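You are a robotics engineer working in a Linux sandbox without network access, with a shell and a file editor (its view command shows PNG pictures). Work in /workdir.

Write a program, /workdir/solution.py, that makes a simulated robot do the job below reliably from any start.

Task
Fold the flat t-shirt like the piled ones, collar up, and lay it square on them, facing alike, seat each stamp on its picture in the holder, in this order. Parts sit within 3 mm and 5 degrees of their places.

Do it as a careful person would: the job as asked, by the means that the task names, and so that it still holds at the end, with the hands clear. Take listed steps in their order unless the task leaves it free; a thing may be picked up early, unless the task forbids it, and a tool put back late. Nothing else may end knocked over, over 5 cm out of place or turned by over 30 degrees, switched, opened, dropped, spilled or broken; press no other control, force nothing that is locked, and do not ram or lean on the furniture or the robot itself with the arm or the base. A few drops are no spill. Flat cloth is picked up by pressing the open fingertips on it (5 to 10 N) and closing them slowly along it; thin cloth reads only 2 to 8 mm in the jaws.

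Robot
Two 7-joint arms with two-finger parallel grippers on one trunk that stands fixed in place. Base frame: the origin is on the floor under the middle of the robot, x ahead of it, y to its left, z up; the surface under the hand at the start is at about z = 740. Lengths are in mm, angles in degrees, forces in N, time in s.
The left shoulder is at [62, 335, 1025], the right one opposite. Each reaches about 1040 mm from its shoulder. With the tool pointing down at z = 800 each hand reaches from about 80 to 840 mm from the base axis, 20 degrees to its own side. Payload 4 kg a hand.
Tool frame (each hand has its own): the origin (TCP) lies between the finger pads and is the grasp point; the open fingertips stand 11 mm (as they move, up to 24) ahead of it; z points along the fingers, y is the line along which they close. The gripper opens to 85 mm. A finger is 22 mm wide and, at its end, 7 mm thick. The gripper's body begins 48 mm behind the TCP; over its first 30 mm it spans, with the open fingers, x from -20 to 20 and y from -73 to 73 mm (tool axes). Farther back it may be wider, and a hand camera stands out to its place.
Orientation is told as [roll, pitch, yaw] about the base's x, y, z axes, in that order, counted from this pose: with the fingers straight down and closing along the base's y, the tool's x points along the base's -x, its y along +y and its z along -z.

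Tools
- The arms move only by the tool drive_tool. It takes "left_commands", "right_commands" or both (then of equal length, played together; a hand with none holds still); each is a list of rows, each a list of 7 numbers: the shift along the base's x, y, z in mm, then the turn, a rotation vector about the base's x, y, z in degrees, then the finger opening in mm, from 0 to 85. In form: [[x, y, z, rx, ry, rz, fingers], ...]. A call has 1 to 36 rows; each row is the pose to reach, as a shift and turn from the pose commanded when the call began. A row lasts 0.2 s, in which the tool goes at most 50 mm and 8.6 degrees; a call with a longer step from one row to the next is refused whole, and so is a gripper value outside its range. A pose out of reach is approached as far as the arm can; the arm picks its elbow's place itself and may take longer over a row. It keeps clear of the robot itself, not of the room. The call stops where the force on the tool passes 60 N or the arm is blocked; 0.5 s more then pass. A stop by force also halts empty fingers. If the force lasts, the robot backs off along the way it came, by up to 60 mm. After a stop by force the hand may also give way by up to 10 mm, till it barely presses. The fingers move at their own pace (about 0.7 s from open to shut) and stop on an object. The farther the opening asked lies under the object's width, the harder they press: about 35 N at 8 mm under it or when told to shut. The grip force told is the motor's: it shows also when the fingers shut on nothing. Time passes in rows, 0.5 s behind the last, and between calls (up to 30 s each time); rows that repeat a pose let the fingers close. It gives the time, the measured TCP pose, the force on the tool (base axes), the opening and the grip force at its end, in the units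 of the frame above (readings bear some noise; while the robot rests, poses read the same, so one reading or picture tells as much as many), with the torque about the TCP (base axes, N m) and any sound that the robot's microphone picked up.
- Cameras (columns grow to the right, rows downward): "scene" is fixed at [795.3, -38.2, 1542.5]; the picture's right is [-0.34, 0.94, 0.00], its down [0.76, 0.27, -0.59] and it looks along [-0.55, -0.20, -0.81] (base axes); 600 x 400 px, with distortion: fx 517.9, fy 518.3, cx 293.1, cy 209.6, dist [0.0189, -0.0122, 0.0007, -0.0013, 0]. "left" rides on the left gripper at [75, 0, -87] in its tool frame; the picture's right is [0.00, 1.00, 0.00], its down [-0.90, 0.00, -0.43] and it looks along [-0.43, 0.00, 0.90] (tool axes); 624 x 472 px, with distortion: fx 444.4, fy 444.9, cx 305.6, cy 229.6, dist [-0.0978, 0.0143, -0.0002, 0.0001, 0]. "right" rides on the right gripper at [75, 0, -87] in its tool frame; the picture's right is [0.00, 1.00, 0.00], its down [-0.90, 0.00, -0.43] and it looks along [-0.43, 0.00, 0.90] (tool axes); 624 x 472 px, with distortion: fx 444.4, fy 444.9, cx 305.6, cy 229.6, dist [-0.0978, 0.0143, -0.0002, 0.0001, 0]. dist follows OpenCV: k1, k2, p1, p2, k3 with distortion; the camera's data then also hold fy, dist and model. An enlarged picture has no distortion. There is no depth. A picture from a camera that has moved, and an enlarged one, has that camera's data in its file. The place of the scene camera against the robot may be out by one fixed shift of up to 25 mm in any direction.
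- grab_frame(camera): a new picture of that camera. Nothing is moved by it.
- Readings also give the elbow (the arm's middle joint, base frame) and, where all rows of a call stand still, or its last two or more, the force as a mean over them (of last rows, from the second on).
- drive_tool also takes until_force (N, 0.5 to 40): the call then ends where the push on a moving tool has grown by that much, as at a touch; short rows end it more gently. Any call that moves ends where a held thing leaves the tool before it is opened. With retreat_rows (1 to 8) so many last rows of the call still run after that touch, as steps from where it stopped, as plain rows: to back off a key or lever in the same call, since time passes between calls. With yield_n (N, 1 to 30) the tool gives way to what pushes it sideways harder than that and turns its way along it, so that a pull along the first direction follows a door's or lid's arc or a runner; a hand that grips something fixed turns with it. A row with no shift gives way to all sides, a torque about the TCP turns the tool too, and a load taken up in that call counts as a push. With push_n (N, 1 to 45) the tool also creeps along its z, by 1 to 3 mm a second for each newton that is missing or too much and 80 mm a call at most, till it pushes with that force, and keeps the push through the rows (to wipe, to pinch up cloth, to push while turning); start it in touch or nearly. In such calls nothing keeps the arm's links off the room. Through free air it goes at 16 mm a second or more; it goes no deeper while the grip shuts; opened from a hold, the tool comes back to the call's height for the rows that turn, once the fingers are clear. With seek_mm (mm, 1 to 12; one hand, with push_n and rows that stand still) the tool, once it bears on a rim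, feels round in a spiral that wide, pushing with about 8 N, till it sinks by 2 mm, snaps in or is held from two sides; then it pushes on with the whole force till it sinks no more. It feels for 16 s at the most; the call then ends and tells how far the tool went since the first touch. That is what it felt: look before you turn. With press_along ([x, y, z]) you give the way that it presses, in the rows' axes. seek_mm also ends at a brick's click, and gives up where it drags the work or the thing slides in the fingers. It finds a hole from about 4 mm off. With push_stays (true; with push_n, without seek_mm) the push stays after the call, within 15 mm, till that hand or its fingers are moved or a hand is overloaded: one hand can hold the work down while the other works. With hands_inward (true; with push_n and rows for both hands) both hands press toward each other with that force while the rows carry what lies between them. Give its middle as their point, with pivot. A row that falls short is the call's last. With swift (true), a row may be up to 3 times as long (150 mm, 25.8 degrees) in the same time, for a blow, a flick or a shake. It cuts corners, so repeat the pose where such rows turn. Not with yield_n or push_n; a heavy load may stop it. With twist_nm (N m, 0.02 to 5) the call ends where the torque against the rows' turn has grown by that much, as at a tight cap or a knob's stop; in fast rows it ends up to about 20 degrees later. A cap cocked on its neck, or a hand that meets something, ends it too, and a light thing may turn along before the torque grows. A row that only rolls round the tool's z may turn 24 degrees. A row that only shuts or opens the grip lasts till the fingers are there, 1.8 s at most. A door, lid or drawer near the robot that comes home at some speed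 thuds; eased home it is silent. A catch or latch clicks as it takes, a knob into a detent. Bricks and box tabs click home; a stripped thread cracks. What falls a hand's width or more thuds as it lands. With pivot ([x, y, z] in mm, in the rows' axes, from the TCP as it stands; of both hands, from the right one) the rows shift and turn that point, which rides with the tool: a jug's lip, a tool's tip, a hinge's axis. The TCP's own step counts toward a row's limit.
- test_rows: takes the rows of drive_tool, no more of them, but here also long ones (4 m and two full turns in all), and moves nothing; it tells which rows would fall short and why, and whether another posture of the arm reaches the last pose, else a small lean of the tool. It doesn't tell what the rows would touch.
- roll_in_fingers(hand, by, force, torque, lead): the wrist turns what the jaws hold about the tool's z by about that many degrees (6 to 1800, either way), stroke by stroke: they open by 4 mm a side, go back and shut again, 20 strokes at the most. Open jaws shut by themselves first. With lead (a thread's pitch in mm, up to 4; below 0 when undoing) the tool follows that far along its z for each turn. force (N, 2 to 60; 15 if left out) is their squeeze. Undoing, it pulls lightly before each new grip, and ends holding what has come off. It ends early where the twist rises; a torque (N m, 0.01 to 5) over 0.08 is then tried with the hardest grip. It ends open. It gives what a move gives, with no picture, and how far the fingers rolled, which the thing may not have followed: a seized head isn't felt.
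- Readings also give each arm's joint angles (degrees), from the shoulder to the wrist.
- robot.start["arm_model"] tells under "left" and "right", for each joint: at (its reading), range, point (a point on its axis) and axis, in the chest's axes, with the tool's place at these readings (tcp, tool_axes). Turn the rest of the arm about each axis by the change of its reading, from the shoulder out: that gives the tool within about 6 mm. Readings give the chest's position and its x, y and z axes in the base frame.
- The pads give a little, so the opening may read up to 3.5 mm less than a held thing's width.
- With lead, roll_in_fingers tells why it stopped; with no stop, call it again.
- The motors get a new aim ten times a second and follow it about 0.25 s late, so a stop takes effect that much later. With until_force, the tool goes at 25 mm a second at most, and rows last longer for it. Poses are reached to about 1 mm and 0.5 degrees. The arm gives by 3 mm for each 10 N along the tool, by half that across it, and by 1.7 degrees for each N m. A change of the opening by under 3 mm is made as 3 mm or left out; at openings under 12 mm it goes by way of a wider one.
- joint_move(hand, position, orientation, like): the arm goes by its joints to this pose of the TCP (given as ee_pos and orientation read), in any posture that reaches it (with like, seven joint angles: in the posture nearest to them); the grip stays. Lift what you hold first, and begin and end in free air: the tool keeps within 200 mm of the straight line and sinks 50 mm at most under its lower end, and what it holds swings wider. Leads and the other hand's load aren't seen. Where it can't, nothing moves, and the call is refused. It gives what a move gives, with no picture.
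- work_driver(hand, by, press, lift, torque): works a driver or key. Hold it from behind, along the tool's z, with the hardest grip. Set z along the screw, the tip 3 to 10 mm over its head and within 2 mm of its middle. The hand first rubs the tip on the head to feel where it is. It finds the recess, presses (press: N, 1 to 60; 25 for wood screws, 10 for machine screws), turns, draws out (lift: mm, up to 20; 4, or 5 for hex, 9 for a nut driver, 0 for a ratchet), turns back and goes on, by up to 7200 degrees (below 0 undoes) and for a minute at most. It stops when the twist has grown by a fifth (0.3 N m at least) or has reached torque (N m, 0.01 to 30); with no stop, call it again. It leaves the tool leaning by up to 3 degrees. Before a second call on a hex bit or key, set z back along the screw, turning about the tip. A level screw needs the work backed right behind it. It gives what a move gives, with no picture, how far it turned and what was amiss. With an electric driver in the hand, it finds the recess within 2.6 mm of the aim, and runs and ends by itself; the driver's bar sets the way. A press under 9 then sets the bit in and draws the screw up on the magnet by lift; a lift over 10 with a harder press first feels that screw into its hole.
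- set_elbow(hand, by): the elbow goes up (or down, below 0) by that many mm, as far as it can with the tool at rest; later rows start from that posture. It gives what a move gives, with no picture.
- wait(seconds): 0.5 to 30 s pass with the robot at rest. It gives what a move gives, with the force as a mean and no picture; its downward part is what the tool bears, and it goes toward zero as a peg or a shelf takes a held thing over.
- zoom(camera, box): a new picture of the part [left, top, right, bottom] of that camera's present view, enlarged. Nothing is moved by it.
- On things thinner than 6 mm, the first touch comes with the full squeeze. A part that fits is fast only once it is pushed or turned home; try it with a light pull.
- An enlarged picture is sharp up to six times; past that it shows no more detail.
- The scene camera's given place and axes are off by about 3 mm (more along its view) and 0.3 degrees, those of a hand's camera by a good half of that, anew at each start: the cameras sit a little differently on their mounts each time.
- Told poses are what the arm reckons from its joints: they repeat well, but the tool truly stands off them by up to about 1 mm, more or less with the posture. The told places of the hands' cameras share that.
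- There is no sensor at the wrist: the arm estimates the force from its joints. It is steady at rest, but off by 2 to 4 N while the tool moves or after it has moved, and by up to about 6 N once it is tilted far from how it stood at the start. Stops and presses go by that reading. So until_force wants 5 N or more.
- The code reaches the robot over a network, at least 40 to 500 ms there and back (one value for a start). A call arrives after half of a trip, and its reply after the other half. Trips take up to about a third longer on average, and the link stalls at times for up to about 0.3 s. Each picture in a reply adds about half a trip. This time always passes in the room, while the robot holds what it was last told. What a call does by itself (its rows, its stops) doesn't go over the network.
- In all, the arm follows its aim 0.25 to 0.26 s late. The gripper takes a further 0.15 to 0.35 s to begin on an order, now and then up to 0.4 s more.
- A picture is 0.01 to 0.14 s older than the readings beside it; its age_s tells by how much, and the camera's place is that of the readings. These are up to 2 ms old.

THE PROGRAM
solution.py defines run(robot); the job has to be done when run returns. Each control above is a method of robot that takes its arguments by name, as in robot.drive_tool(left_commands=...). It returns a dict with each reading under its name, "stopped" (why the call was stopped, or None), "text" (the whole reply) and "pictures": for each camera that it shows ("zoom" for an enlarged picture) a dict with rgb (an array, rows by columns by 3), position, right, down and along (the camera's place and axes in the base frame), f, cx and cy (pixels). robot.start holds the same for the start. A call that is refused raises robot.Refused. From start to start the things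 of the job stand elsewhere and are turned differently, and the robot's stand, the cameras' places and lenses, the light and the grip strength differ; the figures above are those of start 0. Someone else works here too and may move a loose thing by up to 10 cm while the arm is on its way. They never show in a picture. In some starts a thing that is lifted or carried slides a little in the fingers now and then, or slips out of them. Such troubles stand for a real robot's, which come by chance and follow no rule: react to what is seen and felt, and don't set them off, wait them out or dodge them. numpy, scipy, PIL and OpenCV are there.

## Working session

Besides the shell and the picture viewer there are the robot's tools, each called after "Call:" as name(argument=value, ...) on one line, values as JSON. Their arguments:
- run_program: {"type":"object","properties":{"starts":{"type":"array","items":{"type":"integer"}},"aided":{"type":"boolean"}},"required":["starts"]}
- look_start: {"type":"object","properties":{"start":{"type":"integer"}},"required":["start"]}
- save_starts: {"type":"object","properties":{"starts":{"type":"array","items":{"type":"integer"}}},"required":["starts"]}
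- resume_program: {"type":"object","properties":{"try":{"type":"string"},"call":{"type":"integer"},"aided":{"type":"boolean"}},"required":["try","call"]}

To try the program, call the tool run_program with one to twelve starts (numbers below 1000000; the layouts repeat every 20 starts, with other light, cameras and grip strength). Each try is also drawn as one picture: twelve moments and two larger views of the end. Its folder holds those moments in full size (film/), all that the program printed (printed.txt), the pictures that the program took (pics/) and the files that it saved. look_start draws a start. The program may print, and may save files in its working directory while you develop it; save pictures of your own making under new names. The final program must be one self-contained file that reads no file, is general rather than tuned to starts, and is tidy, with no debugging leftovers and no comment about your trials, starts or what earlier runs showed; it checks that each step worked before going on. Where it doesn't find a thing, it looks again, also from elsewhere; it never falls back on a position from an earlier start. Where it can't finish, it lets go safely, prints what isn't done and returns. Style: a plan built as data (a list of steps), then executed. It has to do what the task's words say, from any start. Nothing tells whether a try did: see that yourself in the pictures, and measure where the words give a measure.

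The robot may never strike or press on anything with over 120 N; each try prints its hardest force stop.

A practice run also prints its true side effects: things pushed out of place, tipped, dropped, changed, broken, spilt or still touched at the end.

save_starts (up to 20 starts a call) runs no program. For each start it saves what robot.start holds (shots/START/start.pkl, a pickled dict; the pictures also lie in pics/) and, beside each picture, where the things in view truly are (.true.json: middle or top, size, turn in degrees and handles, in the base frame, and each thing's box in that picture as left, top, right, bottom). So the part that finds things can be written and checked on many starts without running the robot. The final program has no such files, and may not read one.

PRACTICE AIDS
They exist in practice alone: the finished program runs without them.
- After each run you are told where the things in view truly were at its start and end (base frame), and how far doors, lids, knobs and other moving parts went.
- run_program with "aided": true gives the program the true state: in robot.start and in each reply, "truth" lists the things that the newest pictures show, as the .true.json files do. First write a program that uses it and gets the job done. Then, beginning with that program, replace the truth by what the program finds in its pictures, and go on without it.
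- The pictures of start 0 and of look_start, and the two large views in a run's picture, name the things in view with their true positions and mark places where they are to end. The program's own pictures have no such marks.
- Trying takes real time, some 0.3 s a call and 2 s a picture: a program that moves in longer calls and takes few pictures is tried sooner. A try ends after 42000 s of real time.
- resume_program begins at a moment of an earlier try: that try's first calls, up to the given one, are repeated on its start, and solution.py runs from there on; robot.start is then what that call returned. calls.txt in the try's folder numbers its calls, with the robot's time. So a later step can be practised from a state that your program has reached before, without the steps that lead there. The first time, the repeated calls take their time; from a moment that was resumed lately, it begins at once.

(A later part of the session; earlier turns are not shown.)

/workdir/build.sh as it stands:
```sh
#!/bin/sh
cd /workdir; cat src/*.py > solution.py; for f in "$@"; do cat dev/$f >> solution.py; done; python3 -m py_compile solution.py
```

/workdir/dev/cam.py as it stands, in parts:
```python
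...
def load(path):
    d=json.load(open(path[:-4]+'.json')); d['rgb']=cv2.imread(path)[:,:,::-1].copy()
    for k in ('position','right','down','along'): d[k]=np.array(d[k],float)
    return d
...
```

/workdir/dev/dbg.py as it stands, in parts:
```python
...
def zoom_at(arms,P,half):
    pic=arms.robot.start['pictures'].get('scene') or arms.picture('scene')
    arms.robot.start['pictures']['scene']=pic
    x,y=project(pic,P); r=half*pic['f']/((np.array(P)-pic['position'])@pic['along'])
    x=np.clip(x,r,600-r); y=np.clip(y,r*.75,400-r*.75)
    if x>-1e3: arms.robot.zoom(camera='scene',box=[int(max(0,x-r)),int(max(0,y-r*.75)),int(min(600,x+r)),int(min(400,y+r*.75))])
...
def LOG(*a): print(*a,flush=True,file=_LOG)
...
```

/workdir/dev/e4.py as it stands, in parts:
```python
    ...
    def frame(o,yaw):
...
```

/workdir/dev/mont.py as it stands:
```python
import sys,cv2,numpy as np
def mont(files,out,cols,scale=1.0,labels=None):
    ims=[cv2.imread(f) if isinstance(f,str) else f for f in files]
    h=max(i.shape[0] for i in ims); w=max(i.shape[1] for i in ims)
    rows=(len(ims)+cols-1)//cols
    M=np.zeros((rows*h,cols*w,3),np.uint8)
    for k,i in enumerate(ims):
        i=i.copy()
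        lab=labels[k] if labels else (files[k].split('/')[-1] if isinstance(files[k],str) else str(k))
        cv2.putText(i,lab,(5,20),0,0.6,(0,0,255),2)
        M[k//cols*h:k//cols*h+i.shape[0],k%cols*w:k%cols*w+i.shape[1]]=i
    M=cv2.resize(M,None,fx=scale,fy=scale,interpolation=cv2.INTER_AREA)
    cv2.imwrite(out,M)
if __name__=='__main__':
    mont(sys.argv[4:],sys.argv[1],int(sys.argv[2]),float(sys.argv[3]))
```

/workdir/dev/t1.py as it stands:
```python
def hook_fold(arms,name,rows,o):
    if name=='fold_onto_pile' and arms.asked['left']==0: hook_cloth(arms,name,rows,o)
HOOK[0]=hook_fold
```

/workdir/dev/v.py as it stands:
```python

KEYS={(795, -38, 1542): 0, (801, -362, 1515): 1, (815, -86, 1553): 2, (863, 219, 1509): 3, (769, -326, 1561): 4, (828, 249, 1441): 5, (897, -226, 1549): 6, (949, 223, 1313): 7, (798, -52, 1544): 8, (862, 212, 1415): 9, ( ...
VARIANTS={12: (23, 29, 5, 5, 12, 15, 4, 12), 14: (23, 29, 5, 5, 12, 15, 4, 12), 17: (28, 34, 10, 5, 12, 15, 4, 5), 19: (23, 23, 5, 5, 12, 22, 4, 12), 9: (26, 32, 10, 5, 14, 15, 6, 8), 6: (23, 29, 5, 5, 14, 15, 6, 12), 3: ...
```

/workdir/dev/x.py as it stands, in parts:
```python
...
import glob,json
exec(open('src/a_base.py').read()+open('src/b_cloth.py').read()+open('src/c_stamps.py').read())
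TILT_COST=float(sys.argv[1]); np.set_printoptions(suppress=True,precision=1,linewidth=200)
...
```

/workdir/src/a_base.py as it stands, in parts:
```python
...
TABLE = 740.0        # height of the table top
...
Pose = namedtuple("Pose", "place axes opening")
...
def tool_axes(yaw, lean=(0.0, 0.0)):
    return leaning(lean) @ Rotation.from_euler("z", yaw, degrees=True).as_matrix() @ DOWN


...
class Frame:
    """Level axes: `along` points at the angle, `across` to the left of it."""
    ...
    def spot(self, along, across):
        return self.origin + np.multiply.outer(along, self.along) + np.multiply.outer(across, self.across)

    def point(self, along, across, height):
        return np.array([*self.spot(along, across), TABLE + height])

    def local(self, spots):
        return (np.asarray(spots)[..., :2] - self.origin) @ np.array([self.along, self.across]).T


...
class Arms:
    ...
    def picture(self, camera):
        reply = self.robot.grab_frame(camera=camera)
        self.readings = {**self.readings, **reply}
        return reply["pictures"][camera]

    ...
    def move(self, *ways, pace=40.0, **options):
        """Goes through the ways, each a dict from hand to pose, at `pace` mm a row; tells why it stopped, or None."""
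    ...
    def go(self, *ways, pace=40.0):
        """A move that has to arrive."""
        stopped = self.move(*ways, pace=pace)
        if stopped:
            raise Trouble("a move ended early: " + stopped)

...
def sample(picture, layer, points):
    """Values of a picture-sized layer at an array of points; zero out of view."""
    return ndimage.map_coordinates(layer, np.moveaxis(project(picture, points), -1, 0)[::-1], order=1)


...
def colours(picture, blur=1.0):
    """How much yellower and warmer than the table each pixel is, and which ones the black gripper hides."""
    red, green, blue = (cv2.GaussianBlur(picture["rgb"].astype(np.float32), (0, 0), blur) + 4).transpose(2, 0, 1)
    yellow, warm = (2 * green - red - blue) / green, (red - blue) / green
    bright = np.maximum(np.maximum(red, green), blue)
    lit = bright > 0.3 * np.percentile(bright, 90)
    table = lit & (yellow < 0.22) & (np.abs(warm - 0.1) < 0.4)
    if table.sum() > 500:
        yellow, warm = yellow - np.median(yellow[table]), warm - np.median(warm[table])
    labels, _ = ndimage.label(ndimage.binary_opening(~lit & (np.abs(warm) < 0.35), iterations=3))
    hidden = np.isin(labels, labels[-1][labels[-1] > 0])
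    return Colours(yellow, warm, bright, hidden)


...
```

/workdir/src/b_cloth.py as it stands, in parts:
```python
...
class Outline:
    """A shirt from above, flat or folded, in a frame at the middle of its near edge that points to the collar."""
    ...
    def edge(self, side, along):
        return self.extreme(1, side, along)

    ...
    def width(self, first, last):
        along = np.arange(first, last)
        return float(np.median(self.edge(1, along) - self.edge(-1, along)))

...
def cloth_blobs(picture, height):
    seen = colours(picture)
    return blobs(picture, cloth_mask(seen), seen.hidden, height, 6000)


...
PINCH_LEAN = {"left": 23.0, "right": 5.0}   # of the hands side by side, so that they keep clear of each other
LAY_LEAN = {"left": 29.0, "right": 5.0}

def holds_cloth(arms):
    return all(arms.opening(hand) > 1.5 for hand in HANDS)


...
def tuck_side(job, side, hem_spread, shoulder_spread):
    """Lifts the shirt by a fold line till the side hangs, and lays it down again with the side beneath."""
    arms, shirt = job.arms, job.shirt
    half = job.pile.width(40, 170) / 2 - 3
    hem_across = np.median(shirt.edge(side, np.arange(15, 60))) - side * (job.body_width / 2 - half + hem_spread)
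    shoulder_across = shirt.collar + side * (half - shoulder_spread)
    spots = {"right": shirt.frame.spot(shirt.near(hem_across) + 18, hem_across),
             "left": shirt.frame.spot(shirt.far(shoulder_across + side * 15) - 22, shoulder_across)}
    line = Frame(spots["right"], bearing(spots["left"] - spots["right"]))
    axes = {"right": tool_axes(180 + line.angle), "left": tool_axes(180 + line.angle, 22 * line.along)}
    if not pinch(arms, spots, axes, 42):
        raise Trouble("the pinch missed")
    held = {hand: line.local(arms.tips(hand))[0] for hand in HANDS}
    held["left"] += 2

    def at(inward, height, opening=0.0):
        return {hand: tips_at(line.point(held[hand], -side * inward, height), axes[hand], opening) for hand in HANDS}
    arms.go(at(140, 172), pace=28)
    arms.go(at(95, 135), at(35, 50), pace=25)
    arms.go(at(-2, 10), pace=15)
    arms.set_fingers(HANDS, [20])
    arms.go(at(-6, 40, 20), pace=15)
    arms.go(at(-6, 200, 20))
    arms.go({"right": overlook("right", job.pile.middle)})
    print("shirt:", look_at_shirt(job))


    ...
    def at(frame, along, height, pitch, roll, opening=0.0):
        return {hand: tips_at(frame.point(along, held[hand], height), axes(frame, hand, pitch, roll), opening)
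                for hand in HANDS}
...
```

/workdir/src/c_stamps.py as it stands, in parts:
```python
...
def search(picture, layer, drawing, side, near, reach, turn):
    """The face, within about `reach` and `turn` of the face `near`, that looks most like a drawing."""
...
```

Call:
run_program(starts=[12,14,17,19,9,6,3,0,11,7], aided=true)

```text
start 12: the program ran to its end; ended at 127 s after 55 calls; force stops 0; side effects: none; picture: runs/017_start12/film.png
truly, at the start (base frame, mm): stamped yellow t-shirt middle [512.0, 135.0, 742.0], its own corners (two of the hem, then the upper outer ends) [[293.0, 317.0, 742.0], [270.0, -15.0, 742.0], [609.0, -125.0, 743.0], [644.0, 378.0, 743.0]], the middle of its top edge [714.0, 121.0, 742.0], 100% lying open; wooden coffee stamp middle [267.0, -190.0, 749.0], turned -83.0 degrees; wooden cup stamp middle [365.0, -167.0, 749.0], turned -82.0 degrees; wooden steam stamp middle [444.0, -188.0, 749.0], turned -104.0 degrees; folded yellow t-shirt middle [363.0, -362.0, 771.0], turned -90.0 degrees; blue stamp holder middle [560.0, -350.0, 747.0], turned -90.0 degrees; folded yellow t-shirt middle [373.0, -359.0, 750.0], turned -93.0 degrees; brown ink cube middle [670.0, -400.0, 749.0], turned -90.0 degrees
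truly, at the end (base frame, mm): stamped yellow t-shirt middle [361.0, -357.0, 797.0], its own corners (two of the hem, then the upper outer ends) [[459.0, -307.0, 786.0], [466.0, -409.0, 789.0], [408.0, -337.0, 799.0], [367.0, -305.0, 813.0]], the middle of its top edge [469.0, -367.0, 784.0], 27% lying open; wooden coffee stamp middle [267.0, -190.0, 749.0], turned -83.0 degrees; wooden cup stamp middle [365.0, -167.0, 749.0], turned -82.0 degrees; wooden steam stamp middle [444.0, -188.0, 749.0], turned -104.0 degrees; folded yellow t-shirt middle [363.0, -362.0, 771.0], turned -90.0 degrees; folded yellow t-shirt middle [373.0, -359.0, 750.0], turned -93.0 degrees; blue stamp holder middle [560.0, -350.0, 747.0], turned -90.0 degrees; brown ink cube middle [670.0, -400.0, 749.0], turned -90.0 degrees
pile: 228 x 185 mm at 366, -363, turned -0.1 degrees
shirt: 448 x 517 mm at 503, 138, turned -3.7 degrees
shirt: 443 x 341 mm at 503, 118, turned -4.4 degrees
shirt: 444 x 176 mm at 507, 141, turned -4.5 degrees
top: 231 x 209 mm at 369, -363, turned 2.6 degrees

start 14: the program ran to its end; ended at 123 s after 53 calls; force stops 0; side effects: none; picture: runs/017_start14/film.png
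truly, at the start (base frame, mm): stamped yellow t-shirt middle [481.0, 70.0, 742.0], its own corners (two of the hem, then the upper outer ends) [[249.0, 237.0, 742.0], [250.0, -96.0, 742.0], [596.0, -182.0, 743.0], [596.0, 323.0, 743.0]], the middle of its top edge [684.0, 70.0, 742.0], 100% lying open; wooden coffee stamp middle [285.0, -183.0, 749.0], turned -100.0 degrees; wooden cup stamp middle [355.0, -182.0, 749.0], turned -99.0 degrees; wooden steam stamp middle [433.0, -148.0, 749.0], turned -110.0 degrees; blue stamp holder middle [560.0, -350.0, 747.0], turned -90.0 degrees; folded yellow t-shirt middle [349.0, -344.0, 771.0], turned -90.0 degrees; folded yellow t-shirt middle [359.0, -340.0, 750.0], turned -92.0 degrees; brown ink cube middle [670.0, -400.0, 749.0], turned -90.0 degrees
truly, at the end (base frame, mm): stamped yellow t-shirt middle [348.0, -340.0, 795.0], its own corners (two of the hem, then the upper outer ends) [[448.0, -298.0, 788.0], [454.0, -396.0, 787.0], [385.0, -323.0, 800.0], [369.0, -284.0, 808.0]], the middle of its top edge [461.0, -341.0, 784.0], 27% lying open; wooden coffee stamp middle [285.0, -183.0, 749.0], turned -100.0 degrees; wooden cup stamp middle [355.0, -182.0, 749.0], turned -99.0 degrees; wooden steam stamp middle [433.0, -148.0, 749.0], turned -110.0 degrees; folded yellow t-shirt middle [349.0, -344.0, 771.0], turned -90.0 degrees; folded yellow t-shirt middle [359.0, -340.0, 750.0], turned -92.0 degrees; blue stamp holder middle [560.0, -350.0, 747.0], turned -90.0 degrees; brown ink cube middle [670.0, -400.0, 749.0], turned -90.0 degrees
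pile: 227 x 183 mm at 354, -342, turned 0.4 degrees
shirt: 449 x 516 mm at 471, 70, turned 0.2 degrees
shirt: 443 x 340 mm at 474, 49, turned -0.8 degrees
shirt: 444 x 183 mm at 478, 78, turned -0.4 degrees
top: 237 x 207 mm at 359, -343, turned -0.3 degrees

start 17: the program ran to its end; ended at 130 s after 53 calls; force stops 0; side effects: none; picture: runs/017_start17/film.png
truly, at the start (base frame, mm): stamped yellow t-shirt middle [539.0, 114.0, 742.0], its own corners (two of the hem, then the upper outer ends) [[306.0, 279.0, 742.0], [309.0, -54.0, 742.0], [656.0, -137.0, 743.0], [652.0, 367.0, 743.0]], the middle of its top edge [742.0, 115.0, 742.0], 100% lying open; wooden coffee stamp middle [343.0, -136.0, 749.0], turned -94.0 degrees; wooden cup stamp middle [422.0, -149.0, 749.0], turned -99.0 degrees; wooden steam stamp middle [521.0, -195.0, 749.0], turned -83.0 degrees; folded yellow t-shirt middle [465.0, -352.0, 771.0], turned -91.0 degrees; folded yellow t-shirt middle [475.0, -350.0, 750.0], turned -94.0 degrees; blue stamp holder middle [660.0, -350.0, 747.0], turned -90.0 degrees; brown ink cube middle [770.0, -400.0, 749.0], turned -90.0 degrees
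truly, at the end (base frame, mm): stamped yellow t-shirt middle [465.0, -357.0, 795.0], its own corners (two of the hem, then the upper outer ends) [[572.0, -320.0, 790.0], [568.0, -398.0, 790.0], [506.0, -334.0, 802.0], [489.0, -301.0, 818.0]], the middle of its top edge [574.0, -375.0, 788.0], 27% lying open; wooden coffee stamp middle [343.0, -136.0, 749.0], turned -94.0 degrees; wooden cup stamp middle [422.0, -149.0, 749.0], turned -99.0 degrees; wooden steam stamp middle [521.0, -195.0, 749.0], turned -83.0 degrees; folded yellow t-shirt middle [465.0, -352.0, 771.0], turned -91.0 degrees; folded yellow t-shirt middle [475.0, -350.0, 750.0], turned -94.0 degrees; blue stamp holder middle [660.0, -350.0, 747.0], turned -90.0 degrees
pile: 220 x 182 mm at 469, -354, turned -1.1 degrees
shirt: 446 x 515 mm at 533, 117, turned 0.4 degrees
shirt: 444 x 342 mm at 537, 97, turned -0.6 degrees
shirt: 442 x 175 mm at 540, 124, turned -0.1 degrees
top: 231 x 211 mm at 478, -364, turned -4.8 degrees

start 19: the program ran to its end; ended at 136 s after 53 calls; force stops 0; side effects: none; picture: runs/017_start19/film.png
truly, at the start (base frame, mm): stamped yellow t-shirt middle [471.0, 115.0, 742.0], its own corners (two of the hem, then the upper outer ends) [[244.0, 288.0, 742.0], [235.0, -45.0, 742.0], [578.0, -140.0, 743.0], [593.0, 364.0, 743.0]], the middle of its top edge [674.0, 109.0, 742.0], 100% lying open; wooden coffee stamp middle [253.0, -174.0, 749.0], turned -66.0 degrees; wooden cup stamp middle [338.0, -180.0, 749.0], turned -101.0 degrees; wooden steam stamp middle [414.0, -152.0, 749.0], turned -85.0 degrees; folded yellow t-shirt middle [363.0, -350.0, 771.0], turned -93.0 degrees; blue stamp holder middle [560.0, -350.0, 747.0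], turned -90.0 degrees; folded yellow t-shirt middle [373.0, -350.0, 750.0], turned -95.0 degrees; brown ink cube middle [670.0, -400.0, 749.0], turned -90.0 degrees
truly, at the end (base frame, mm): stamped yellow t-shirt middle [362.0, -347.0, 795.0], its own corners (two of the hem, then the upper outer ends) [[465.0, -309.0, 786.0], [459.0, -414.0, 786.0], [414.0, -326.0, 802.0], [382.0, -288.0, 817.0]], the middle of its top edge [470.0, -355.0, 783.0], 27% lying open; wooden coffee stamp middle [253.0, -174.0, 749.0], turned -66.0 degrees; wooden cup stamp middle [338.0, -180.0, 749.0], turned -101.0 degrees; wooden steam stamp middle [414.0, -152.0, 749.0], turned -85.0 degrees; folded yellow t-shirt middle [363.0, -350.0, 771.0], turned -93.0 degrees; folded yellow t-shirt middle [373.0, -350.0, 750.0], turned -95.0 degrees; blue stamp holder middle [560.0, -350.0, 747.0], turned -90.0 degrees
pile: 228 x 186 mm at 366, -352, turned -3.4 degrees
shirt: 445 x 511 mm at 462, 115, turned -1.4 degrees
shirt: 439 x 328 mm at 465, 93, turned -3.4 degrees
shirt: 437 x 177 mm at 465, 121, turned -2.7 degrees
top: 233 x 213 mm at 369, -351, turned -1.4 degrees

start 9: the program ran to its end; ended at 159 s after 75 calls; force stops 0; side effects: none; picture: runs/017_start9/film.png
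truly, at the start (base frame, mm): stamped yellow t-shirt middle [481.0, 70.0, 742.0], its own corners (two of the hem, then the upper outer ends) [[249.0, 237.0, 742.0], [250.0, -96.0, 742.0], [596.0, -182.0, 743.0], [596.0, 323.0, 743.0]], the middle of its top edge [684.0, 70.0, 742.0], 100% lying open; wooden coffee stamp middle [274.0, -144.0, 749.0], turned -102.0 degrees; wooden cup stamp middle [348.0, -166.0, 749.0], turned -93.0 degrees; wooden steam stamp middle [461.0, -179.0, 749.0], turned -79.0 degrees; blue stamp holder middle [560.0, -350.0, 747.0], turned -90.0 degrees; brown ink cube middle [670.0, -400.0, 749.0], turned -90.0 degrees; folded yellow t-shirt middle [347.0, -353.0, 771.0], turned -87.0 degrees; folded yellow t-shirt middle [359.0, -347.0, 750.0], turned -89.0 degrees
truly, at the end (base frame, mm): stamped yellow t-shirt middle [344.0, -358.0, 795.0], its own corners (two of the hem, then the upper outer ends) [[446.0, -321.0, 790.0], [451.0, -385.0, 791.0], [393.0, -345.0, 797.0], [357.0, -322.0, 807.0]], the middle of its top edge [452.0, -360.0, 790.0], 26% lying open; wooden coffee stamp middle [274.0, -144.0, 749.0], turned -102.0 degrees; wooden cup stamp middle [348.0, -166.0, 749.0], turned -93.0 degrees; wooden steam stamp middle [461.0, -179.0, 749.0], turned -79.0 degrees; folded yellow t-shirt middle [347.0, -353.0, 771.0], turned -87.0 degrees; folded yellow t-shirt middle [359.0, -347.0, 750.0], turned -89.0 degrees; blue stamp holder middle [560.0, -350.0, 747.0], turned -90.0 degrees; brown ink cube middle [670.0, -400.0, 749.0], turned -90.0 degrees
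pile: 228 x 184 mm at 351, -353, turned 3.6 degrees
shirt: 448 x 515 mm at 476, 73, turned -0.1 degrees
shirt: 444 x 338 mm at 484, 53, turned 0.2 degrees
shirt: 441 x 173 mm at 484, 79, turned -1.0 degrees
not done: fold the pile is not to be seen

start 6: the program ran to its end; ended at 136 s after 55 calls; force stops 0; side effects: none; picture: runs/017_start6/film.png
truly, at the start (base frame, mm): stamped yellow t-shirt middle [591.0, 140.0, 742.0], its own corners (two of the hem, then the upper outer ends) [[370.0, 320.0, 742.0], [350.0, -13.0, 742.0], [691.0, -119.0, 743.0], [720.0, 385.0, 743.0]], the middle of its top edge [794.0, 128.0, 742.0], 100% lying open; wooden coffee stamp middle [366.0, -186.0, 749.0], turned -71.0 degrees; wooden cup stamp middle [435.0, -152.0, 749.0], turned -93.0 degrees; wooden steam stamp middle [546.0, -167.0, 749.0], turned -73.0 degrees; folded yellow t-shirt middle [458.0, -348.0, 771.0], turned -89.0 degrees; folded yellow t-shirt middle [468.0, -344.0, 750.0], turned -92.0 degrees; blue stamp holder middle [660.0, -350.0, 747.0], turned -90.0 degrees; brown ink cube middle [770.0, -400.0, 749.0], turned -90.0 degrees
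truly, at the end (base frame, mm): stamped yellow t-shirt middle [452.0, -348.0, 795.0], its own corners (two of the hem, then the upper outer ends) [[557.0, -298.0, 788.0], [560.0, -404.0, 787.0], [494.0, -341.0, 799.0], [479.0, -311.0, 804.0]], the middle of its top edge [561.0, -342.0, 786.0], 26% lying open; wooden coffee stamp middle [366.0, -186.0, 749.0], turned -71.0 degrees; wooden cup stamp middle [435.0, -152.0, 749.0], turned -93.0 degrees; wooden steam stamp middle [546.0, -167.0, 749.0], turned -73.0 degrees; folded yellow t-shirt middle [458.0, -348.0, 771.0], turned -89.0 degrees; folded yellow t-shirt middle [468.0, -344.0, 750.0], turned -92.0 degrees; blue stamp holder middle [660.0, -350.0, 747.0], turned -90.0 degrees
pile: 224 x 185 mm at 459, -351, turned 0.5 degrees
shirt: 447 x 515 mm at 584, 140, turned -3.4 degrees
shirt: 444 x 335 mm at 588, 117, turned -2.6 degrees
shirt: 447 x 175 mm at 594, 142, turned -4.2 degrees
top: 237 x 205 mm at 462, -355, turned -1.0 degrees

start 3: the program ran to its end; ended at 127 s after 55 calls; force stops 0; side effects: none; picture: runs/017_start3/film.png
truly, at the start (base frame, mm): stamped yellow t-shirt middle [618.0, 115.0, 742.0], its own corners (two of the hem, then the upper outer ends) [[382.0, 276.0, 742.0], [391.0, -57.0, 742.0], [739.0, -134.0, 742.0], [726.0, 370.0, 743.0]], the middle of its top edge [821.0, 120.0, 742.0], 100% lying open; wooden coffee stamp middle [372.0, -184.0, 749.0], turned -123.0 degrees; wooden cup stamp middle [460.0, -173.0, 749.0], turned -107.0 degrees; wooden steam stamp middle [550.0, -175.0, 749.0], turned -62.0 degrees; folded yellow t-shirt middle [465.0, -355.0, 771.0], turned -89.0 degrees; folded yellow t-shirt middle [475.0, -351.0,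 750.0], turned -91.0 degrees; blue stamp holder middle [660.0, -350.0, 747.0], turned -90.0 degrees; brown ink cube middle [770.0, -400.0, 749.0], turned -90.0 degrees
truly, at the end (base frame, mm): stamped yellow t-shirt middle [470.0, -356.0, 795.0], its own corners (two of the hem, then the upper outer ends) [[568.0, -317.0, 787.0], [567.0, -402.0, 787.0], [548.0, -325.0, 790.0], [480.0, -366.0, 786.0]], the middle of its top edge [579.0, -347.0, 784.0], 27% lying open; wooden coffee stamp middle [372.0, -184.0, 749.0], turned -123.0 degrees; wooden cup stamp middle [460.0, -173.0, 749.0], turned -107.0 degrees; wooden steam stamp middle [550.0, -175.0, 749.0], turned -62.0 degrees; folded yellow t-shirt middle [465.0, -355.0, 771.0], turned -89.0 degrees; folded yellow t-shirt middle [475.0, -351.0, 750.0], turned -91.0 degrees; blue stamp holder middle [660.0, -350.0, 747.0], turned -90.0 degrees; brown ink cube middle [770.0, -400.0, 749.0], turned -90.0 degrees
pile: 223 x 184 mm at 466, -354, turned 1.4 degrees
shirt: 447 x 515 mm at 609, 114, turned 1.6 degrees
shirt: 443 x 336 mm at 614, 91, turned 2.2 degrees
shirt: 445 x 165 mm at 615, 118, turned 1.9 degrees
top: 236 x 216 mm at 477, -358, turned -0.5 degrees

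start 0: the program ran to its end; ended at 144 s after 55 calls; force stops 0; side effects: none; picture: runs/017_start0/film.png
truly, at the start (base frame, mm): stamped yellow t-shirt middle [465.0, 134.0, 742.0], its own corners (two of the hem, then the upper outer ends) [[227.0, 291.0, 742.0], [240.0, -41.0, 742.0], [590.0, -113.0, 743.0], [569.0, 391.0, 743.0]], the middle of its top edge [668.0, 143.0, 742.0], 100% lying open; wooden coffee stamp middle [284.0, -156.0, 749.0], turned -69.0 degrees; wooden cup stamp middle [356.0, -164.0, 749.0], turned -75.0 degrees; wooden steam stamp middle [457.0, -136.0, 749.0], turned -107.0 degrees; folded yellow t-shirt middle [352.0, -352.0, 771.0], turned -93.0 degrees; blue stamp holder middle [560.0, -350.0, 747.0], turned -90.0 degrees; folded yellow t-shirt middle [362.0, -353.0, 750.0], turned -96.0 degrees; brown ink cube middle [670.0, -400.0, 749.0], turned -90.0 degrees
truly, at the end (base frame, mm): stamped yellow t-shirt middle [355.0, -350.0, 796.0], its own corners (two of the hem, then the upper outer ends) [[462.0, -302.0, 786.0], [455.0, -421.0, 790.0], [403.0, -335.0, 788.0], [367.0, -304.0, 809.0]], the middle of its top edge [460.0, -367.0, 785.0], 27% lying open; wooden coffee stamp middle [284.0, -156.0, 749.0], turned -69.0 degrees; wooden cup stamp middle [356.0, -164.0, 749.0], turned -75.0 degrees; wooden steam stamp middle [457.0, -136.0, 749.0], turned -107.0 degrees; folded yellow t-shirt middle [352.0, -352.0, 771.0], turned -93.0 degrees; folded yellow t-shirt middle [362.0, -353.0, 750.0], turned -96.0 degrees; blue stamp holder middle [560.0, -350.0, 747.0], turned -90.0 degrees; brown ink cube middle [670.0, -400.0, 749.0], turned -90.0 degrees
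pile: 229 x 186 mm at 358, -351, turned -3.7 degrees
shirt: 444 x 512 mm at 456, 137, turned 2.4 degrees
shirt: 441 x 332 mm at 460, 113, turned 1.2 degrees
shirt: 444 x 165 mm at 461, 141, turned 1.1 degrees
top: 232 x 218 mm at 364, -350, turned -3.0 degrees

start 11: the program ran to its end; ended at 134 s after 57 calls; force stops 0; side effects: none; picture: runs/017_start11/film.png
truly, at the start (base frame, mm): stamped yellow t-shirt middle [481.0, 20.0, 742.0], its own corners (two of the hem, then the upper outer ends) [[249.0, 187.0, 742.0], [250.0, -146.0, 742.0], [596.0, -232.0, 743.0], [596.0, 273.0, 743.0]], the middle of its top edge [684.0, 20.0, 742.0], 100% lying open; wooden coffee stamp middle [288.0, -182.0, 749.0], turned -112.0 degrees; wooden cup stamp middle [368.0, -222.0, 749.0], turned -92.0 degrees; wooden steam stamp middle [451.0, -185.0, 749.0], turned -74.0 degrees; folded yellow t-shirt middle [355.0, -395.0, 771.0], turned -93.0 degrees; folded yellow t-shirt middle [365.0, -395.0, 750.0], turned -96.0 degrees; blue stamp holder middle [560.0, -400.0, 747.0], turned -90.0 degrees; brown ink cube middle [670.0, -450.0, 749.0], turned -90.0 degrees
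truly, at the end (base frame, mm): stamped yellow t-shirt middle [350.0, -398.0, 795.0], its own corners (two of the hem, then the upper outer ends) [[451.0, -363.0, 786.0], [442.0, -436.0, 788.0], [414.0, -399.0, 795.0], [371.0, -358.0, 816.0]], the middle of its top edge [464.0, -405.0, 783.0], 27% lying open; wooden coffee stamp middle [288.0, -182.0, 749.0], turned -112.0 degrees; wooden cup stamp middle [368.0, -222.0, 749.0], turned -92.0 degrees; wooden steam stamp middle [451.0, -185.0, 749.0], turned -74.0 degrees; folded yellow t-shirt middle [355.0, -395.0, 771.0], turned -93.0 degrees; folded yellow t-shirt middle [365.0, -395.0, 750.0], turned -96.0 degrees; blue stamp holder middle [560.0, -400.0, 747.0], turned -90.0 degrees; brown ink cube middle [670.0, -450.0, 749.0], turned -90.0 degrees
pile: 225 x 184 mm at 358, -394, turned -3.7 degrees
shirt: 444 x 515 mm at 472, 22, turned -0.1 degrees
shirt: 442 x 344 mm at 477, 3, turned 0.5 degrees
shirt: 437 x 177 mm at 479, 29, turned 1.0 degrees
top: 239 x 205 mm at 362, -399, turned -6.0 degrees

start 7: the program ran to its end; ended at 130 s after 53 calls; force stops 0; side effects: none; picture: runs/017_start7/film.png
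truly, at the start (base frame, mm): stamped yellow t-shirt middle [516.0, 130.0, 742.0], its own corners (two of the hem, then the upper outer ends) [[276.0, 283.0, 742.0], [294.0, -49.0, 742.0], [644.0, -116.0, 743.0], [617.0, 388.0, 743.0]], the middle of its top edge [719.0, 141.0, 742.0], 100% lying open; wooden coffee stamp middle [324.0, -187.0, 749.0], turned -81.0 degrees; wooden cup stamp middle [393.0, -164.0, 749.0], turned -81.0 degrees; wooden steam stamp middle [477.0, -127.0, 749.0], turned -92.0 degrees; folded yellow t-shirt middle [390.0, -349.0, 771.0], turned -88.0 degrees; blue stamp holder middle [610.0, -350.0, 747.0], turned -90.0 degrees; folded yellow t-shirt middle [400.0, -344.0, 750.0], turned -91.0 degrees; brown ink cube middle [720.0, -400.0, 749.0], turned -90.0 degrees
truly, at the end (base frame, mm): stamped yellow t-shirt middle [391.0, -351.0, 795.0], its own corners (two of the hem, then the upper outer ends) [[496.0, -296.0, 789.0], [498.0, -379.0, 795.0], [445.0, -324.0, 792.0], [406.0, -317.0, 815.0]], the middle of its top edge [501.0, -365.0, 794.0], 28% lying open; wooden coffee stamp middle [324.0, -187.0, 749.0], turned -81.0 degrees; wooden cup stamp middle [393.0, -164.0, 749.0], turned -81.0 degrees; wooden steam stamp middle [477.0, -127.0, 749.0], turned -92.0 degrees; folded yellow t-shirt middle [390.0, -349.0, 771.0], turned -88.0 degrees; folded yellow t-shirt middle [400.0, -344.0, 750.0], turned -91.0 degrees; blue stamp holder middle [610.0, -350.0, 747.0], turned -90.0 degrees; brown ink cube middle [720.0, -400.0, 749.0], turned -90.0 degrees
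pile: 226 x 184 mm at 397, -349, turned 1.8 degrees
shirt: 446 x 513 mm at 511, 132, turned 3.2 degrees
shirt: 442 x 339 mm at 517, 112, turned 3.0 degrees
shirt: 443 x 169 mm at 517, 139, turned 2.6 degrees
top: 229 x 222 mm at 401, -352, turned 1.4 degrees
```

```bash
cd /workdir && head -2 runs/017_start12/dbg.txt && grep TRUTH runs/017_start12/dbg.txt | cut -c1-600; cat dev/cam.py | head -20
cat > dev/ev.py <<'E'
"""usage: ev.py run -> dev/m.jpg rectified final views with the pile's rectangle"""
import sys,glob,re,json; sys.path.insert(0,'dev')
from cam import load
exec(open('src/a_base.py').read()+open('src/b_cloth.py').read())
tiles=[]
for d in sorted(glob.glob(f'runs/{sys.argv[1]}_*'),key=lambda d:int(d.split('start')[1])):
    t=open(d+'/dbg.txt').read()
    m=re.search(r'PILE (.*)',t)
    if not m: continue
    x,y,a,L,W=map(float,m.group(1).split()); F=Frame((x,y),a)
    files=sorted(glob.glob(d+'/pics/*_right.png')); 
    m=re.search(r'FINAL (\d+)',t)
    p=load(files[-1])
    u,v=np.meshgrid(np.arange(270,-40,-.8),np.arange(140,-140,-.8),indexing='ij')
    P=np.concatenate([F.spot(u,v),np.full(u.shape+(1,),TABLE+54)],-1)
    im=np.stack([sample(p,p['rgb'][...,c].astype(np.float32),P) for c in range(3)],-1)
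    im=np.clip(im*200/np.percentile(im,95),0,255).astype(np.uint8).copy()
    px=lambda u,v:(int((140-v)/.8),int((270-u)/.8))
    cv2.rectangle(im,px(L/2+114.5,94.5),px(L/2-114.5,-94.5),(255,0,0),1)
    v=re.search(r'variant (.*)',t)
    cv2.putText(im,(v.group(1) if v else d[5:]).replace(' ',''),(2,14),0,.45,(0,0,255),1)
    tiles.append(im)
n=int(sys.argv[2]) if len(sys.argv)>2 else 5
while len(tiles)%n: tiles.append(np.zeros_like(tiles[0]))
cv2.imwrite('dev/m.jpg',np.vstack([np.hstack(tiles[i:i+n]) for i in range(0,len(tiles),n)])[...,::-1],[1,92])
E
python3 dev/ev.py 017
```

```text
/workdir/runs/017_start12 ['dbg.txt', '.link', 'solution.py', 'printed.txt', 'pics']
variant 12 (23, 29, 5, 5, 12, 15, 4, 12)
TRUTH {"name": "stamped yellow t-shirt", "centre": [361.0, -357.0, 797.0], "corners": [[263.0, -290.0, 807.0], [268.0, -448.0, 799.0], [473.0, -444.0, 800.0], [446.0, -259.0, 797.0]], "top_z": 828.0, "own_corners": [[459.0, -307.0, 786.0], [466.0, -409.0, 789.0], [408.0, -337.0, 799.0], [367.0, -305.0, 813.0]], "lies_open": 0.27, "neck": [469.0, -367.0, 784.0]}
TRUTH {"name": "folded yellow t-shirt", "centre": [363.0, -362.0, 771.0], "size": [189.0, 229.0, 21.0], "yaw": -90.0, "tilt": 0, "foot_top_z": [761.0, 782.0]}
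TRUTH {"name": "folded yellow t-shirt", "centre": [373.0, -359.0, 750.0], "size": [189.0, 229.0, 21.0], "yaw": -93.0, "tilt": 0, "foot_top_z": [738.0, 762.0]}
import json,cv2,numpy as np
def load(path):
    d=json.load(open(path[:-4]+'.json')); d['rgb']=cv2.imread(path)[:,:,::-1].copy()
    for k in ('position','right','down','along'): d[k]=np.array(d[k],float)
    return d
def project(pic,P):
    d=np.asarray(P,float)-pic['position']
    z=d@pic['along']; x=d@pic['right']/z; y=d@pic['down']/z
    k1,k2,p1,p2,k3=pic.get('dist',np.zeros(5)); r=x*x+y*y
    g=1+r*(k1+r*(k2+r*k3))
    u=pic['f']*(x*g+2*p1*x*y+p2*(r+2*x*x))+pic['cx']; v=pic.get('fy',pic['f'])*(y*g+p1*(r+2*y*y)+2*p2*x*y)+pic['cy']
    bad=(z<=0)|(r>1.5)
    return np.stack([np.where(bad,-1e4,u),np.where(bad,-1e4,v)],-1)
def ray(pic,uv):
    K=np.array([[pic['f'],0,pic['cx']],[0,pic.get('fy',pic['f']),pic['cy']],[0,0,1]])
    n=cv2.undistortPoints(np.array(uv,float).reshape(-1,1,2),K,np.array(pic.get('dist',np.zeros(5)),float)).reshape(-1,2)
    return n[:,:1]*pic['right']+n[:,1:]*pic['down']+pic['along']
def hit(pic,uv,z):
    r=ray(pic,uv); return pic['position']+r*((z-pic['position'][2])/r[:,2:])
def ortho(pic,z,x0,x1,y0,y1,res=1.0,grid=0):
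```

View /workdir/dev/m.jpg

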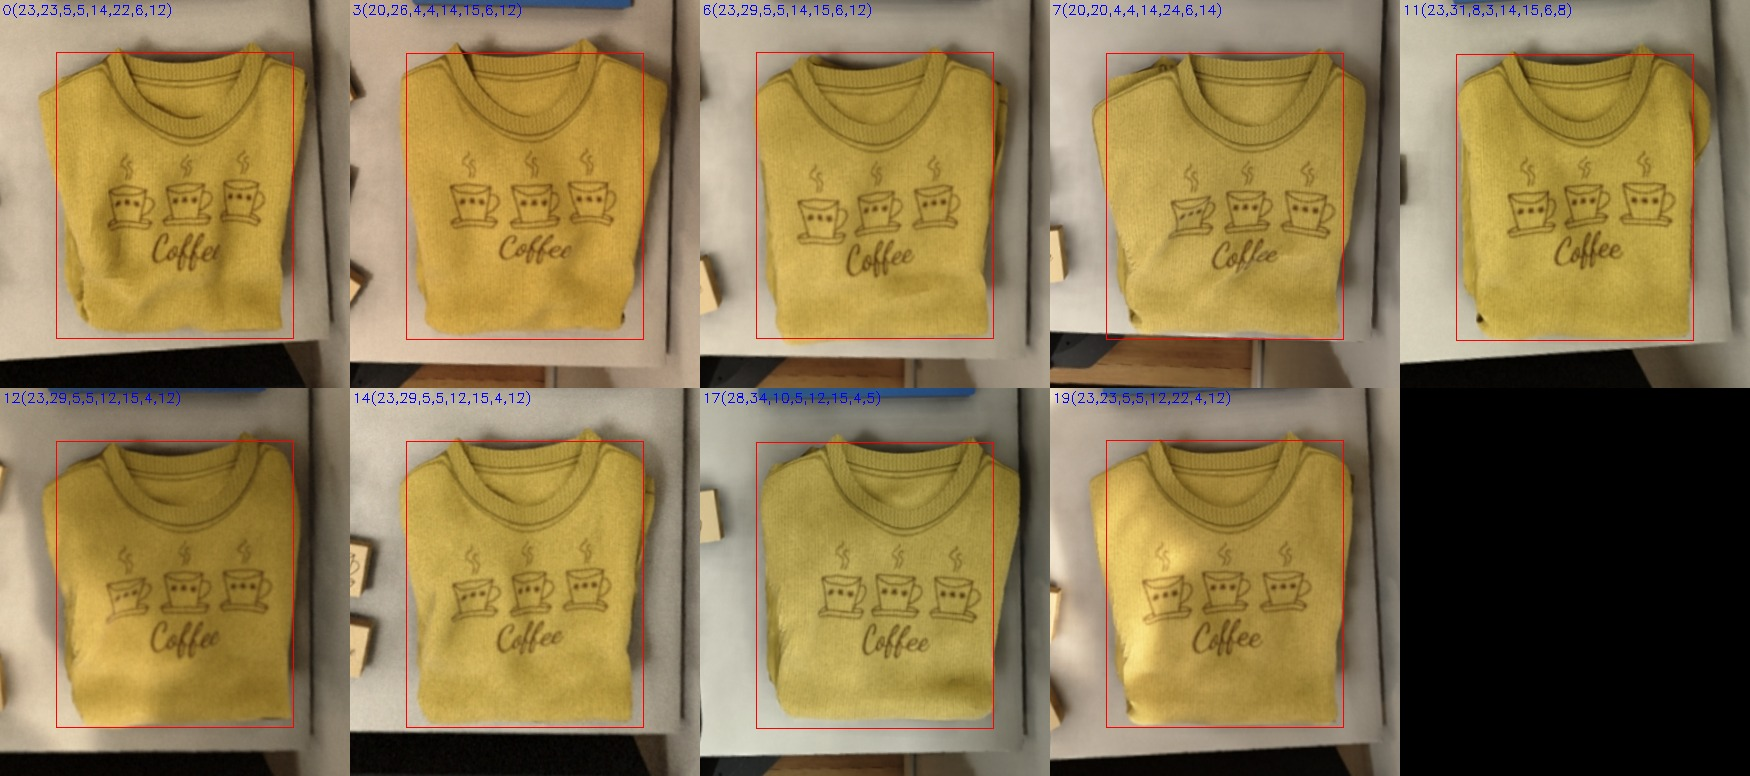

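```bash
cd /workdir && for s in 0 3 6 7 9 11 12 14 17 19; do echo $s $(grep -o '"top_z": [0-9]*' runs/017_start$s/dbg.txt) $(grep "#pinch" runs/017_start$s/dbg.txt | awk 'NR%3==0' | grep -o "op [0-9.]*" | tr -d '\n') / $(grep "#fold_ont" runs/017_start$s/dbg.txt | sed -n 5p | grep -o "op [0-9.]*"| tr -d '\n'); done
python3 dev/mont.py dev/m.jpg 4 0.75 $(for s in 12 6 11 17 0 14; do ls runs/017_start$s/pics/*zoom.png | tail -1; done) $(ls runs/017_start9/pics/*_right.png | sed -n '4p;5p')
```

```text
0 "top_z": 824 op 4.3op 3.6op 4.3op 4.3op 4.3op 7.9 / op 4.1op 7.2
3 "top_z": 819 op 4.8op 5.3op 4.8op 5.3op 7.9op 7.3 / op 6.4op 6.4
6 "top_z": 821 op 5.7op 5.1op 6.8op 5.1op 7.3op 8.1 / op 7.3op 7.3
7 "top_z": 823 op 4.8op 4.5op 4.5op 5.6op 5.3op 8.7 / op 4.8op 7.3
9 op 4.8op 4.1op 3.6op 5.3op 6.7op 7.9 / op 6.5op 7.2
11 "top_z": 824 op 4.8op 4.5op 2.9op 4.5op 6.1op 7.0 / op 4.8op 7.0
12 "top_z": 828 op 4.9op 4.3op 4.3op 4.1op 6.5op 6.8 / op 5.1op 6.5
14 "top_z": 825 op 5.3op 4.1op 4.8op 5.3op 6.8op 8.0 / op 6.5op 7.1
17 "top_z": 825 op 4.8op 4.3op 6.4op 4.3op 6.0op 8.4 / op 5.2op 7.1
19 "top_z": 824 op 4.4op 4.0op 4.0op 4.4op 6.4op 7.2 / op 5.2op 6.4
```

View /workdir/dev/m.jpg

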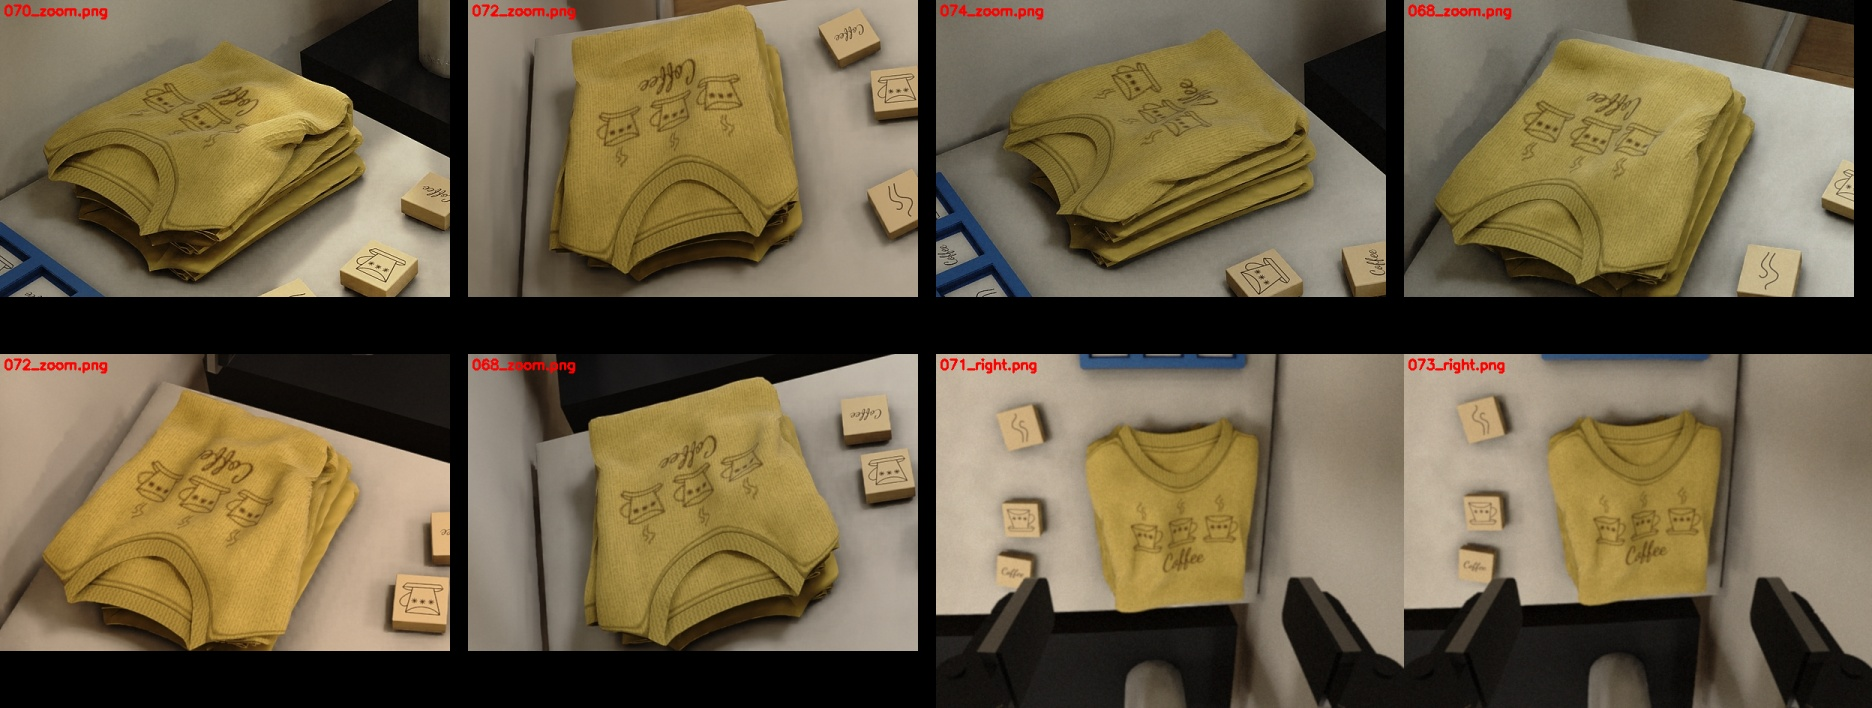

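```bash
cd /workdir && python3 - <<'E'
a=open('src/a_base.py').read()
old='''    labels, _ = ndimage.label(ndimage.binary_opening(~lit & (np.abs(warm) < 0.35), iterations=3))
'''
new='''    rows, columns = np.indices(lit.shape) / np.reshape(lit.shape, (2, 1, 1))
    fingers = (rows > 0.58) & (np.abs(columns - 0.5) > 0.22)
    labels, _ = ndimage.label(ndimage.binary_opening(fingers & ~lit & (np.abs(warm) < 0.35), iterations=3))
'''
assert old in a
open('src/a_base.py','w').write(a.replace(old,new).replace("which ones the black gripper hides","which ones the open black fingers hide"))
E
cat > dev/st.py <<'E'
"""usage: st.py run -> where the side folds landed"""
import sys,glob,re,json; sys.path.insert(0,'dev')
from cam import load
exec(open('src/a_base.py').read()+open('src/b_cloth.py').read())
for d in sorted(glob.glob(f'runs/{sys.argv[1]}_*'),key=lambda d:int(d.split('start')[1])):
    t=open(d+'/dbg.txt').read(); v=re.search(r'variant (.*)',t)
    O=[]
    for f in sorted(glob.glob(d+'/pics/*_left.png'))[1:]:
        p=load(f)
        if p['along'][2]>-.9: continue
        b=[b for b in cloth_blobs(p,5.) if b.whole and b.area>45000 and np.ptp(b.rim[:,0])>300]
        if b: O.append(Outline(b[0]))
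    if len(O)<3: continue
    a,s=O[-2],O[-1]
    R=[(20,60),(200,240),(350,390)]
    med=lambda o,side,r:np.median(o.edge(side,np.arange(*r)))
    print((v.group(1) if v else d[5:]).replace(' ','').ljust(44),'1st: hem %.0f mid %.0f sh %.0f'%(a.width(20,60)-168,a.width(190,225)-168,med(a,1,R[2])-a.collar),
      '| strip',*['%.0f'%s.width(*r) for r in R],'| sh L %.0f R %.0f'%(med(s,1,R[2])-s.collar,s.collar-med(s,-1,R[2])),'body %.0f'%O[0].width(30,200))
E
python3 dev/st.py 017
```

```text
0(23,23,5,5,14,22,6,12)                      1st: hem 75 mid 70 sh 72 | strip 164 158 147 | sh L 75 R 73 body 328
3(20,26,4,4,14,15,6,12)                      1st: hem 73 mid 75 sh 74 | strip 160 160 155 | sh L 78 R 77 body 330
6(23,29,5,5,14,15,6,12)                      1st: hem 71 mid 73 sh 73 | strip 173 165 159 | sh L 75 R 84 body 330
7(20,20,4,4,14,24,6,14)                      1st: hem 81 mid 78 sh 73 | strip 168 165 154 | sh L 80 R 74 body 329
9(26,32,10,5,14,15,6,8)                      1st: hem 75 mid 76 sh 79 | strip 172 165 162 | sh L 78 R 84 body 330
11(23,31,8,3,14,15,6,8)                      1st: hem 81 mid 83 sh 75 | strip 174 171 165 | sh L 88 R 75 body 329
12(23,29,5,5,12,15,4,12)                     1st: hem 72 mid 79 sh 81 | strip 172 172 159 | sh L 85 R 73 body 331
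14(23,29,5,5,12,15,4,12)                     1st: hem 86 mid 81 sh 74 | strip 177 170 156 | sh L 77 R 79 body 330
17(28,34,10,5,12,15,4,5)                     1st: hem 84 mid 82 sh 79 | strip 173 173 168 | sh L 87 R 80 body 328
19(23,23,5,5,12,22,4,12)                     1st: hem 68 mid 67 sh 71 | strip 175 164 155 | sh L 77 R 78 body 328
```

```bash
cd /workdir && python3 - <<'E'
s=open('src/b_cloth.py').read()
def rep(a,b):
    global s
    assert s.count(a)==1,(a,s.count(a))
    s=s.replace(a,b)
rep('''    arms.go(at(140, 172), pace=28)
    arms.go(at(95, 135), at(35, 50), pace=25)
''','''    arms.go(*(at(*way) for way in TUCK_UP), pace=28)
    arms.go(*(at(*way) for way in TUCK_DOWN), pace=25)
''')
rep('''

def holds_cloth''','''TUCK_UP = [(140, 172)]
TUCK_DOWN = [(95, 135), (35, 50)]


def holds_cloth''')
open('src/b_cloth.py','w').write(s)
E
cat > dev/t5.py <<'E'

import os as _os, re as _re, json as _json
PATHS={'A':([(140,172)],[(95,135),(35,50)]),
 'B':([(15,70),(55,130),(115,170),(145,178)],[(95,135),(35,50)]),
 'C':([(15,70),(55,130),(115,172),(175,180)],[(150,150),(60,62),(30,35)]),
 'D':([(175,180)],[(150,150),(60,62),(30,35)]),
 'E':([(20,90),(70,160),(165,195)],[(150,150),(60,62),(30,35)])}
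def _variant(job):
    s=int(_os.getcwd().split('start')[-1])
    v=VARIANTS[s]; LOG('variant',s,v)
    PINCH_LEAN.update(left=v[0],right=v[2]); LAY_LEAN.update(left=v[1],right=v[3]); job.v=v
    TUCK_UP[:],TUCK_DOWN[:]=PATHS[v[8]]
def _truth(job,frame,cam):
    r=job.arms.robot.grab_frame(camera=cam)
    for t in r.get('truth',[]):
        if 'stamped' in t['name']: LOG('TRUTH top',t['top_z'],'corners',*[(*frame.local(c).round().astype(int).tolist(),int(c[2]-740)) for c in t['own_corners']+[t['neck']]])
def _eval(job):
    F=job.pile.frame
    _truth(job,F,'right')
    zoom_at(job.arms,F.point(115,0,50),170)
    LOG('PILE',*F.origin,F.angle,job.pile.length,job.pile.width(40,170))
    job.arms.move({'right':Pose(np.array([700,-330,1060.]),tool_axes(180),85)})
    ax=tool_axes(270,(0,-52))
    job.arms.move({'left':Pose(F.point(115,260,260),ax,85)},{'left':Pose(F.point(115,230,75),ax,85)})
    job.arms.picture('left')
def _tuck(job,side,k):
    tuck_side(job,side,*job.v[k:k+2]); s=job.shirt
    _truth(job,Frame(s.frame.spot(0,s.collar),s.frame.angle),'scene')
PLAN=[("v",_variant,()),("survey",survey,()),("l",_tuck,(1,4)),("r",_tuck,(-1,6)),("fold",fold_onto_pile,()),("eval",_eval,())]
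E
python3 - <<'E'
T=(2,4,2,4)
V={12:(24,32,12,4,*T,'A'),14:(24,32,12,4,*T,'B'),17:(24,32,12,4,*T,'C'),19:(24,32,12,4,*T,'D'),9:(24,32,12,4,*T,'E'),
6:(24,36,15,4,*T,'A'),3:(24,36,15,4,*T,'B'),0:(24,36,15,4,*T,'C'),11:(24,36,15,4,*T,'D'),7:(24,36,15,4,*T,'E'),
1:(20,30,10,3,*T,'C'),2:(20,30,10,3,*T,'E')}
open('/workdir/dev/v.py','w').write(f"\nVARIANTS={V}\n")
E
./build.sh dbg.py t1.py v.py t5.py
```

```text
(no output)
```

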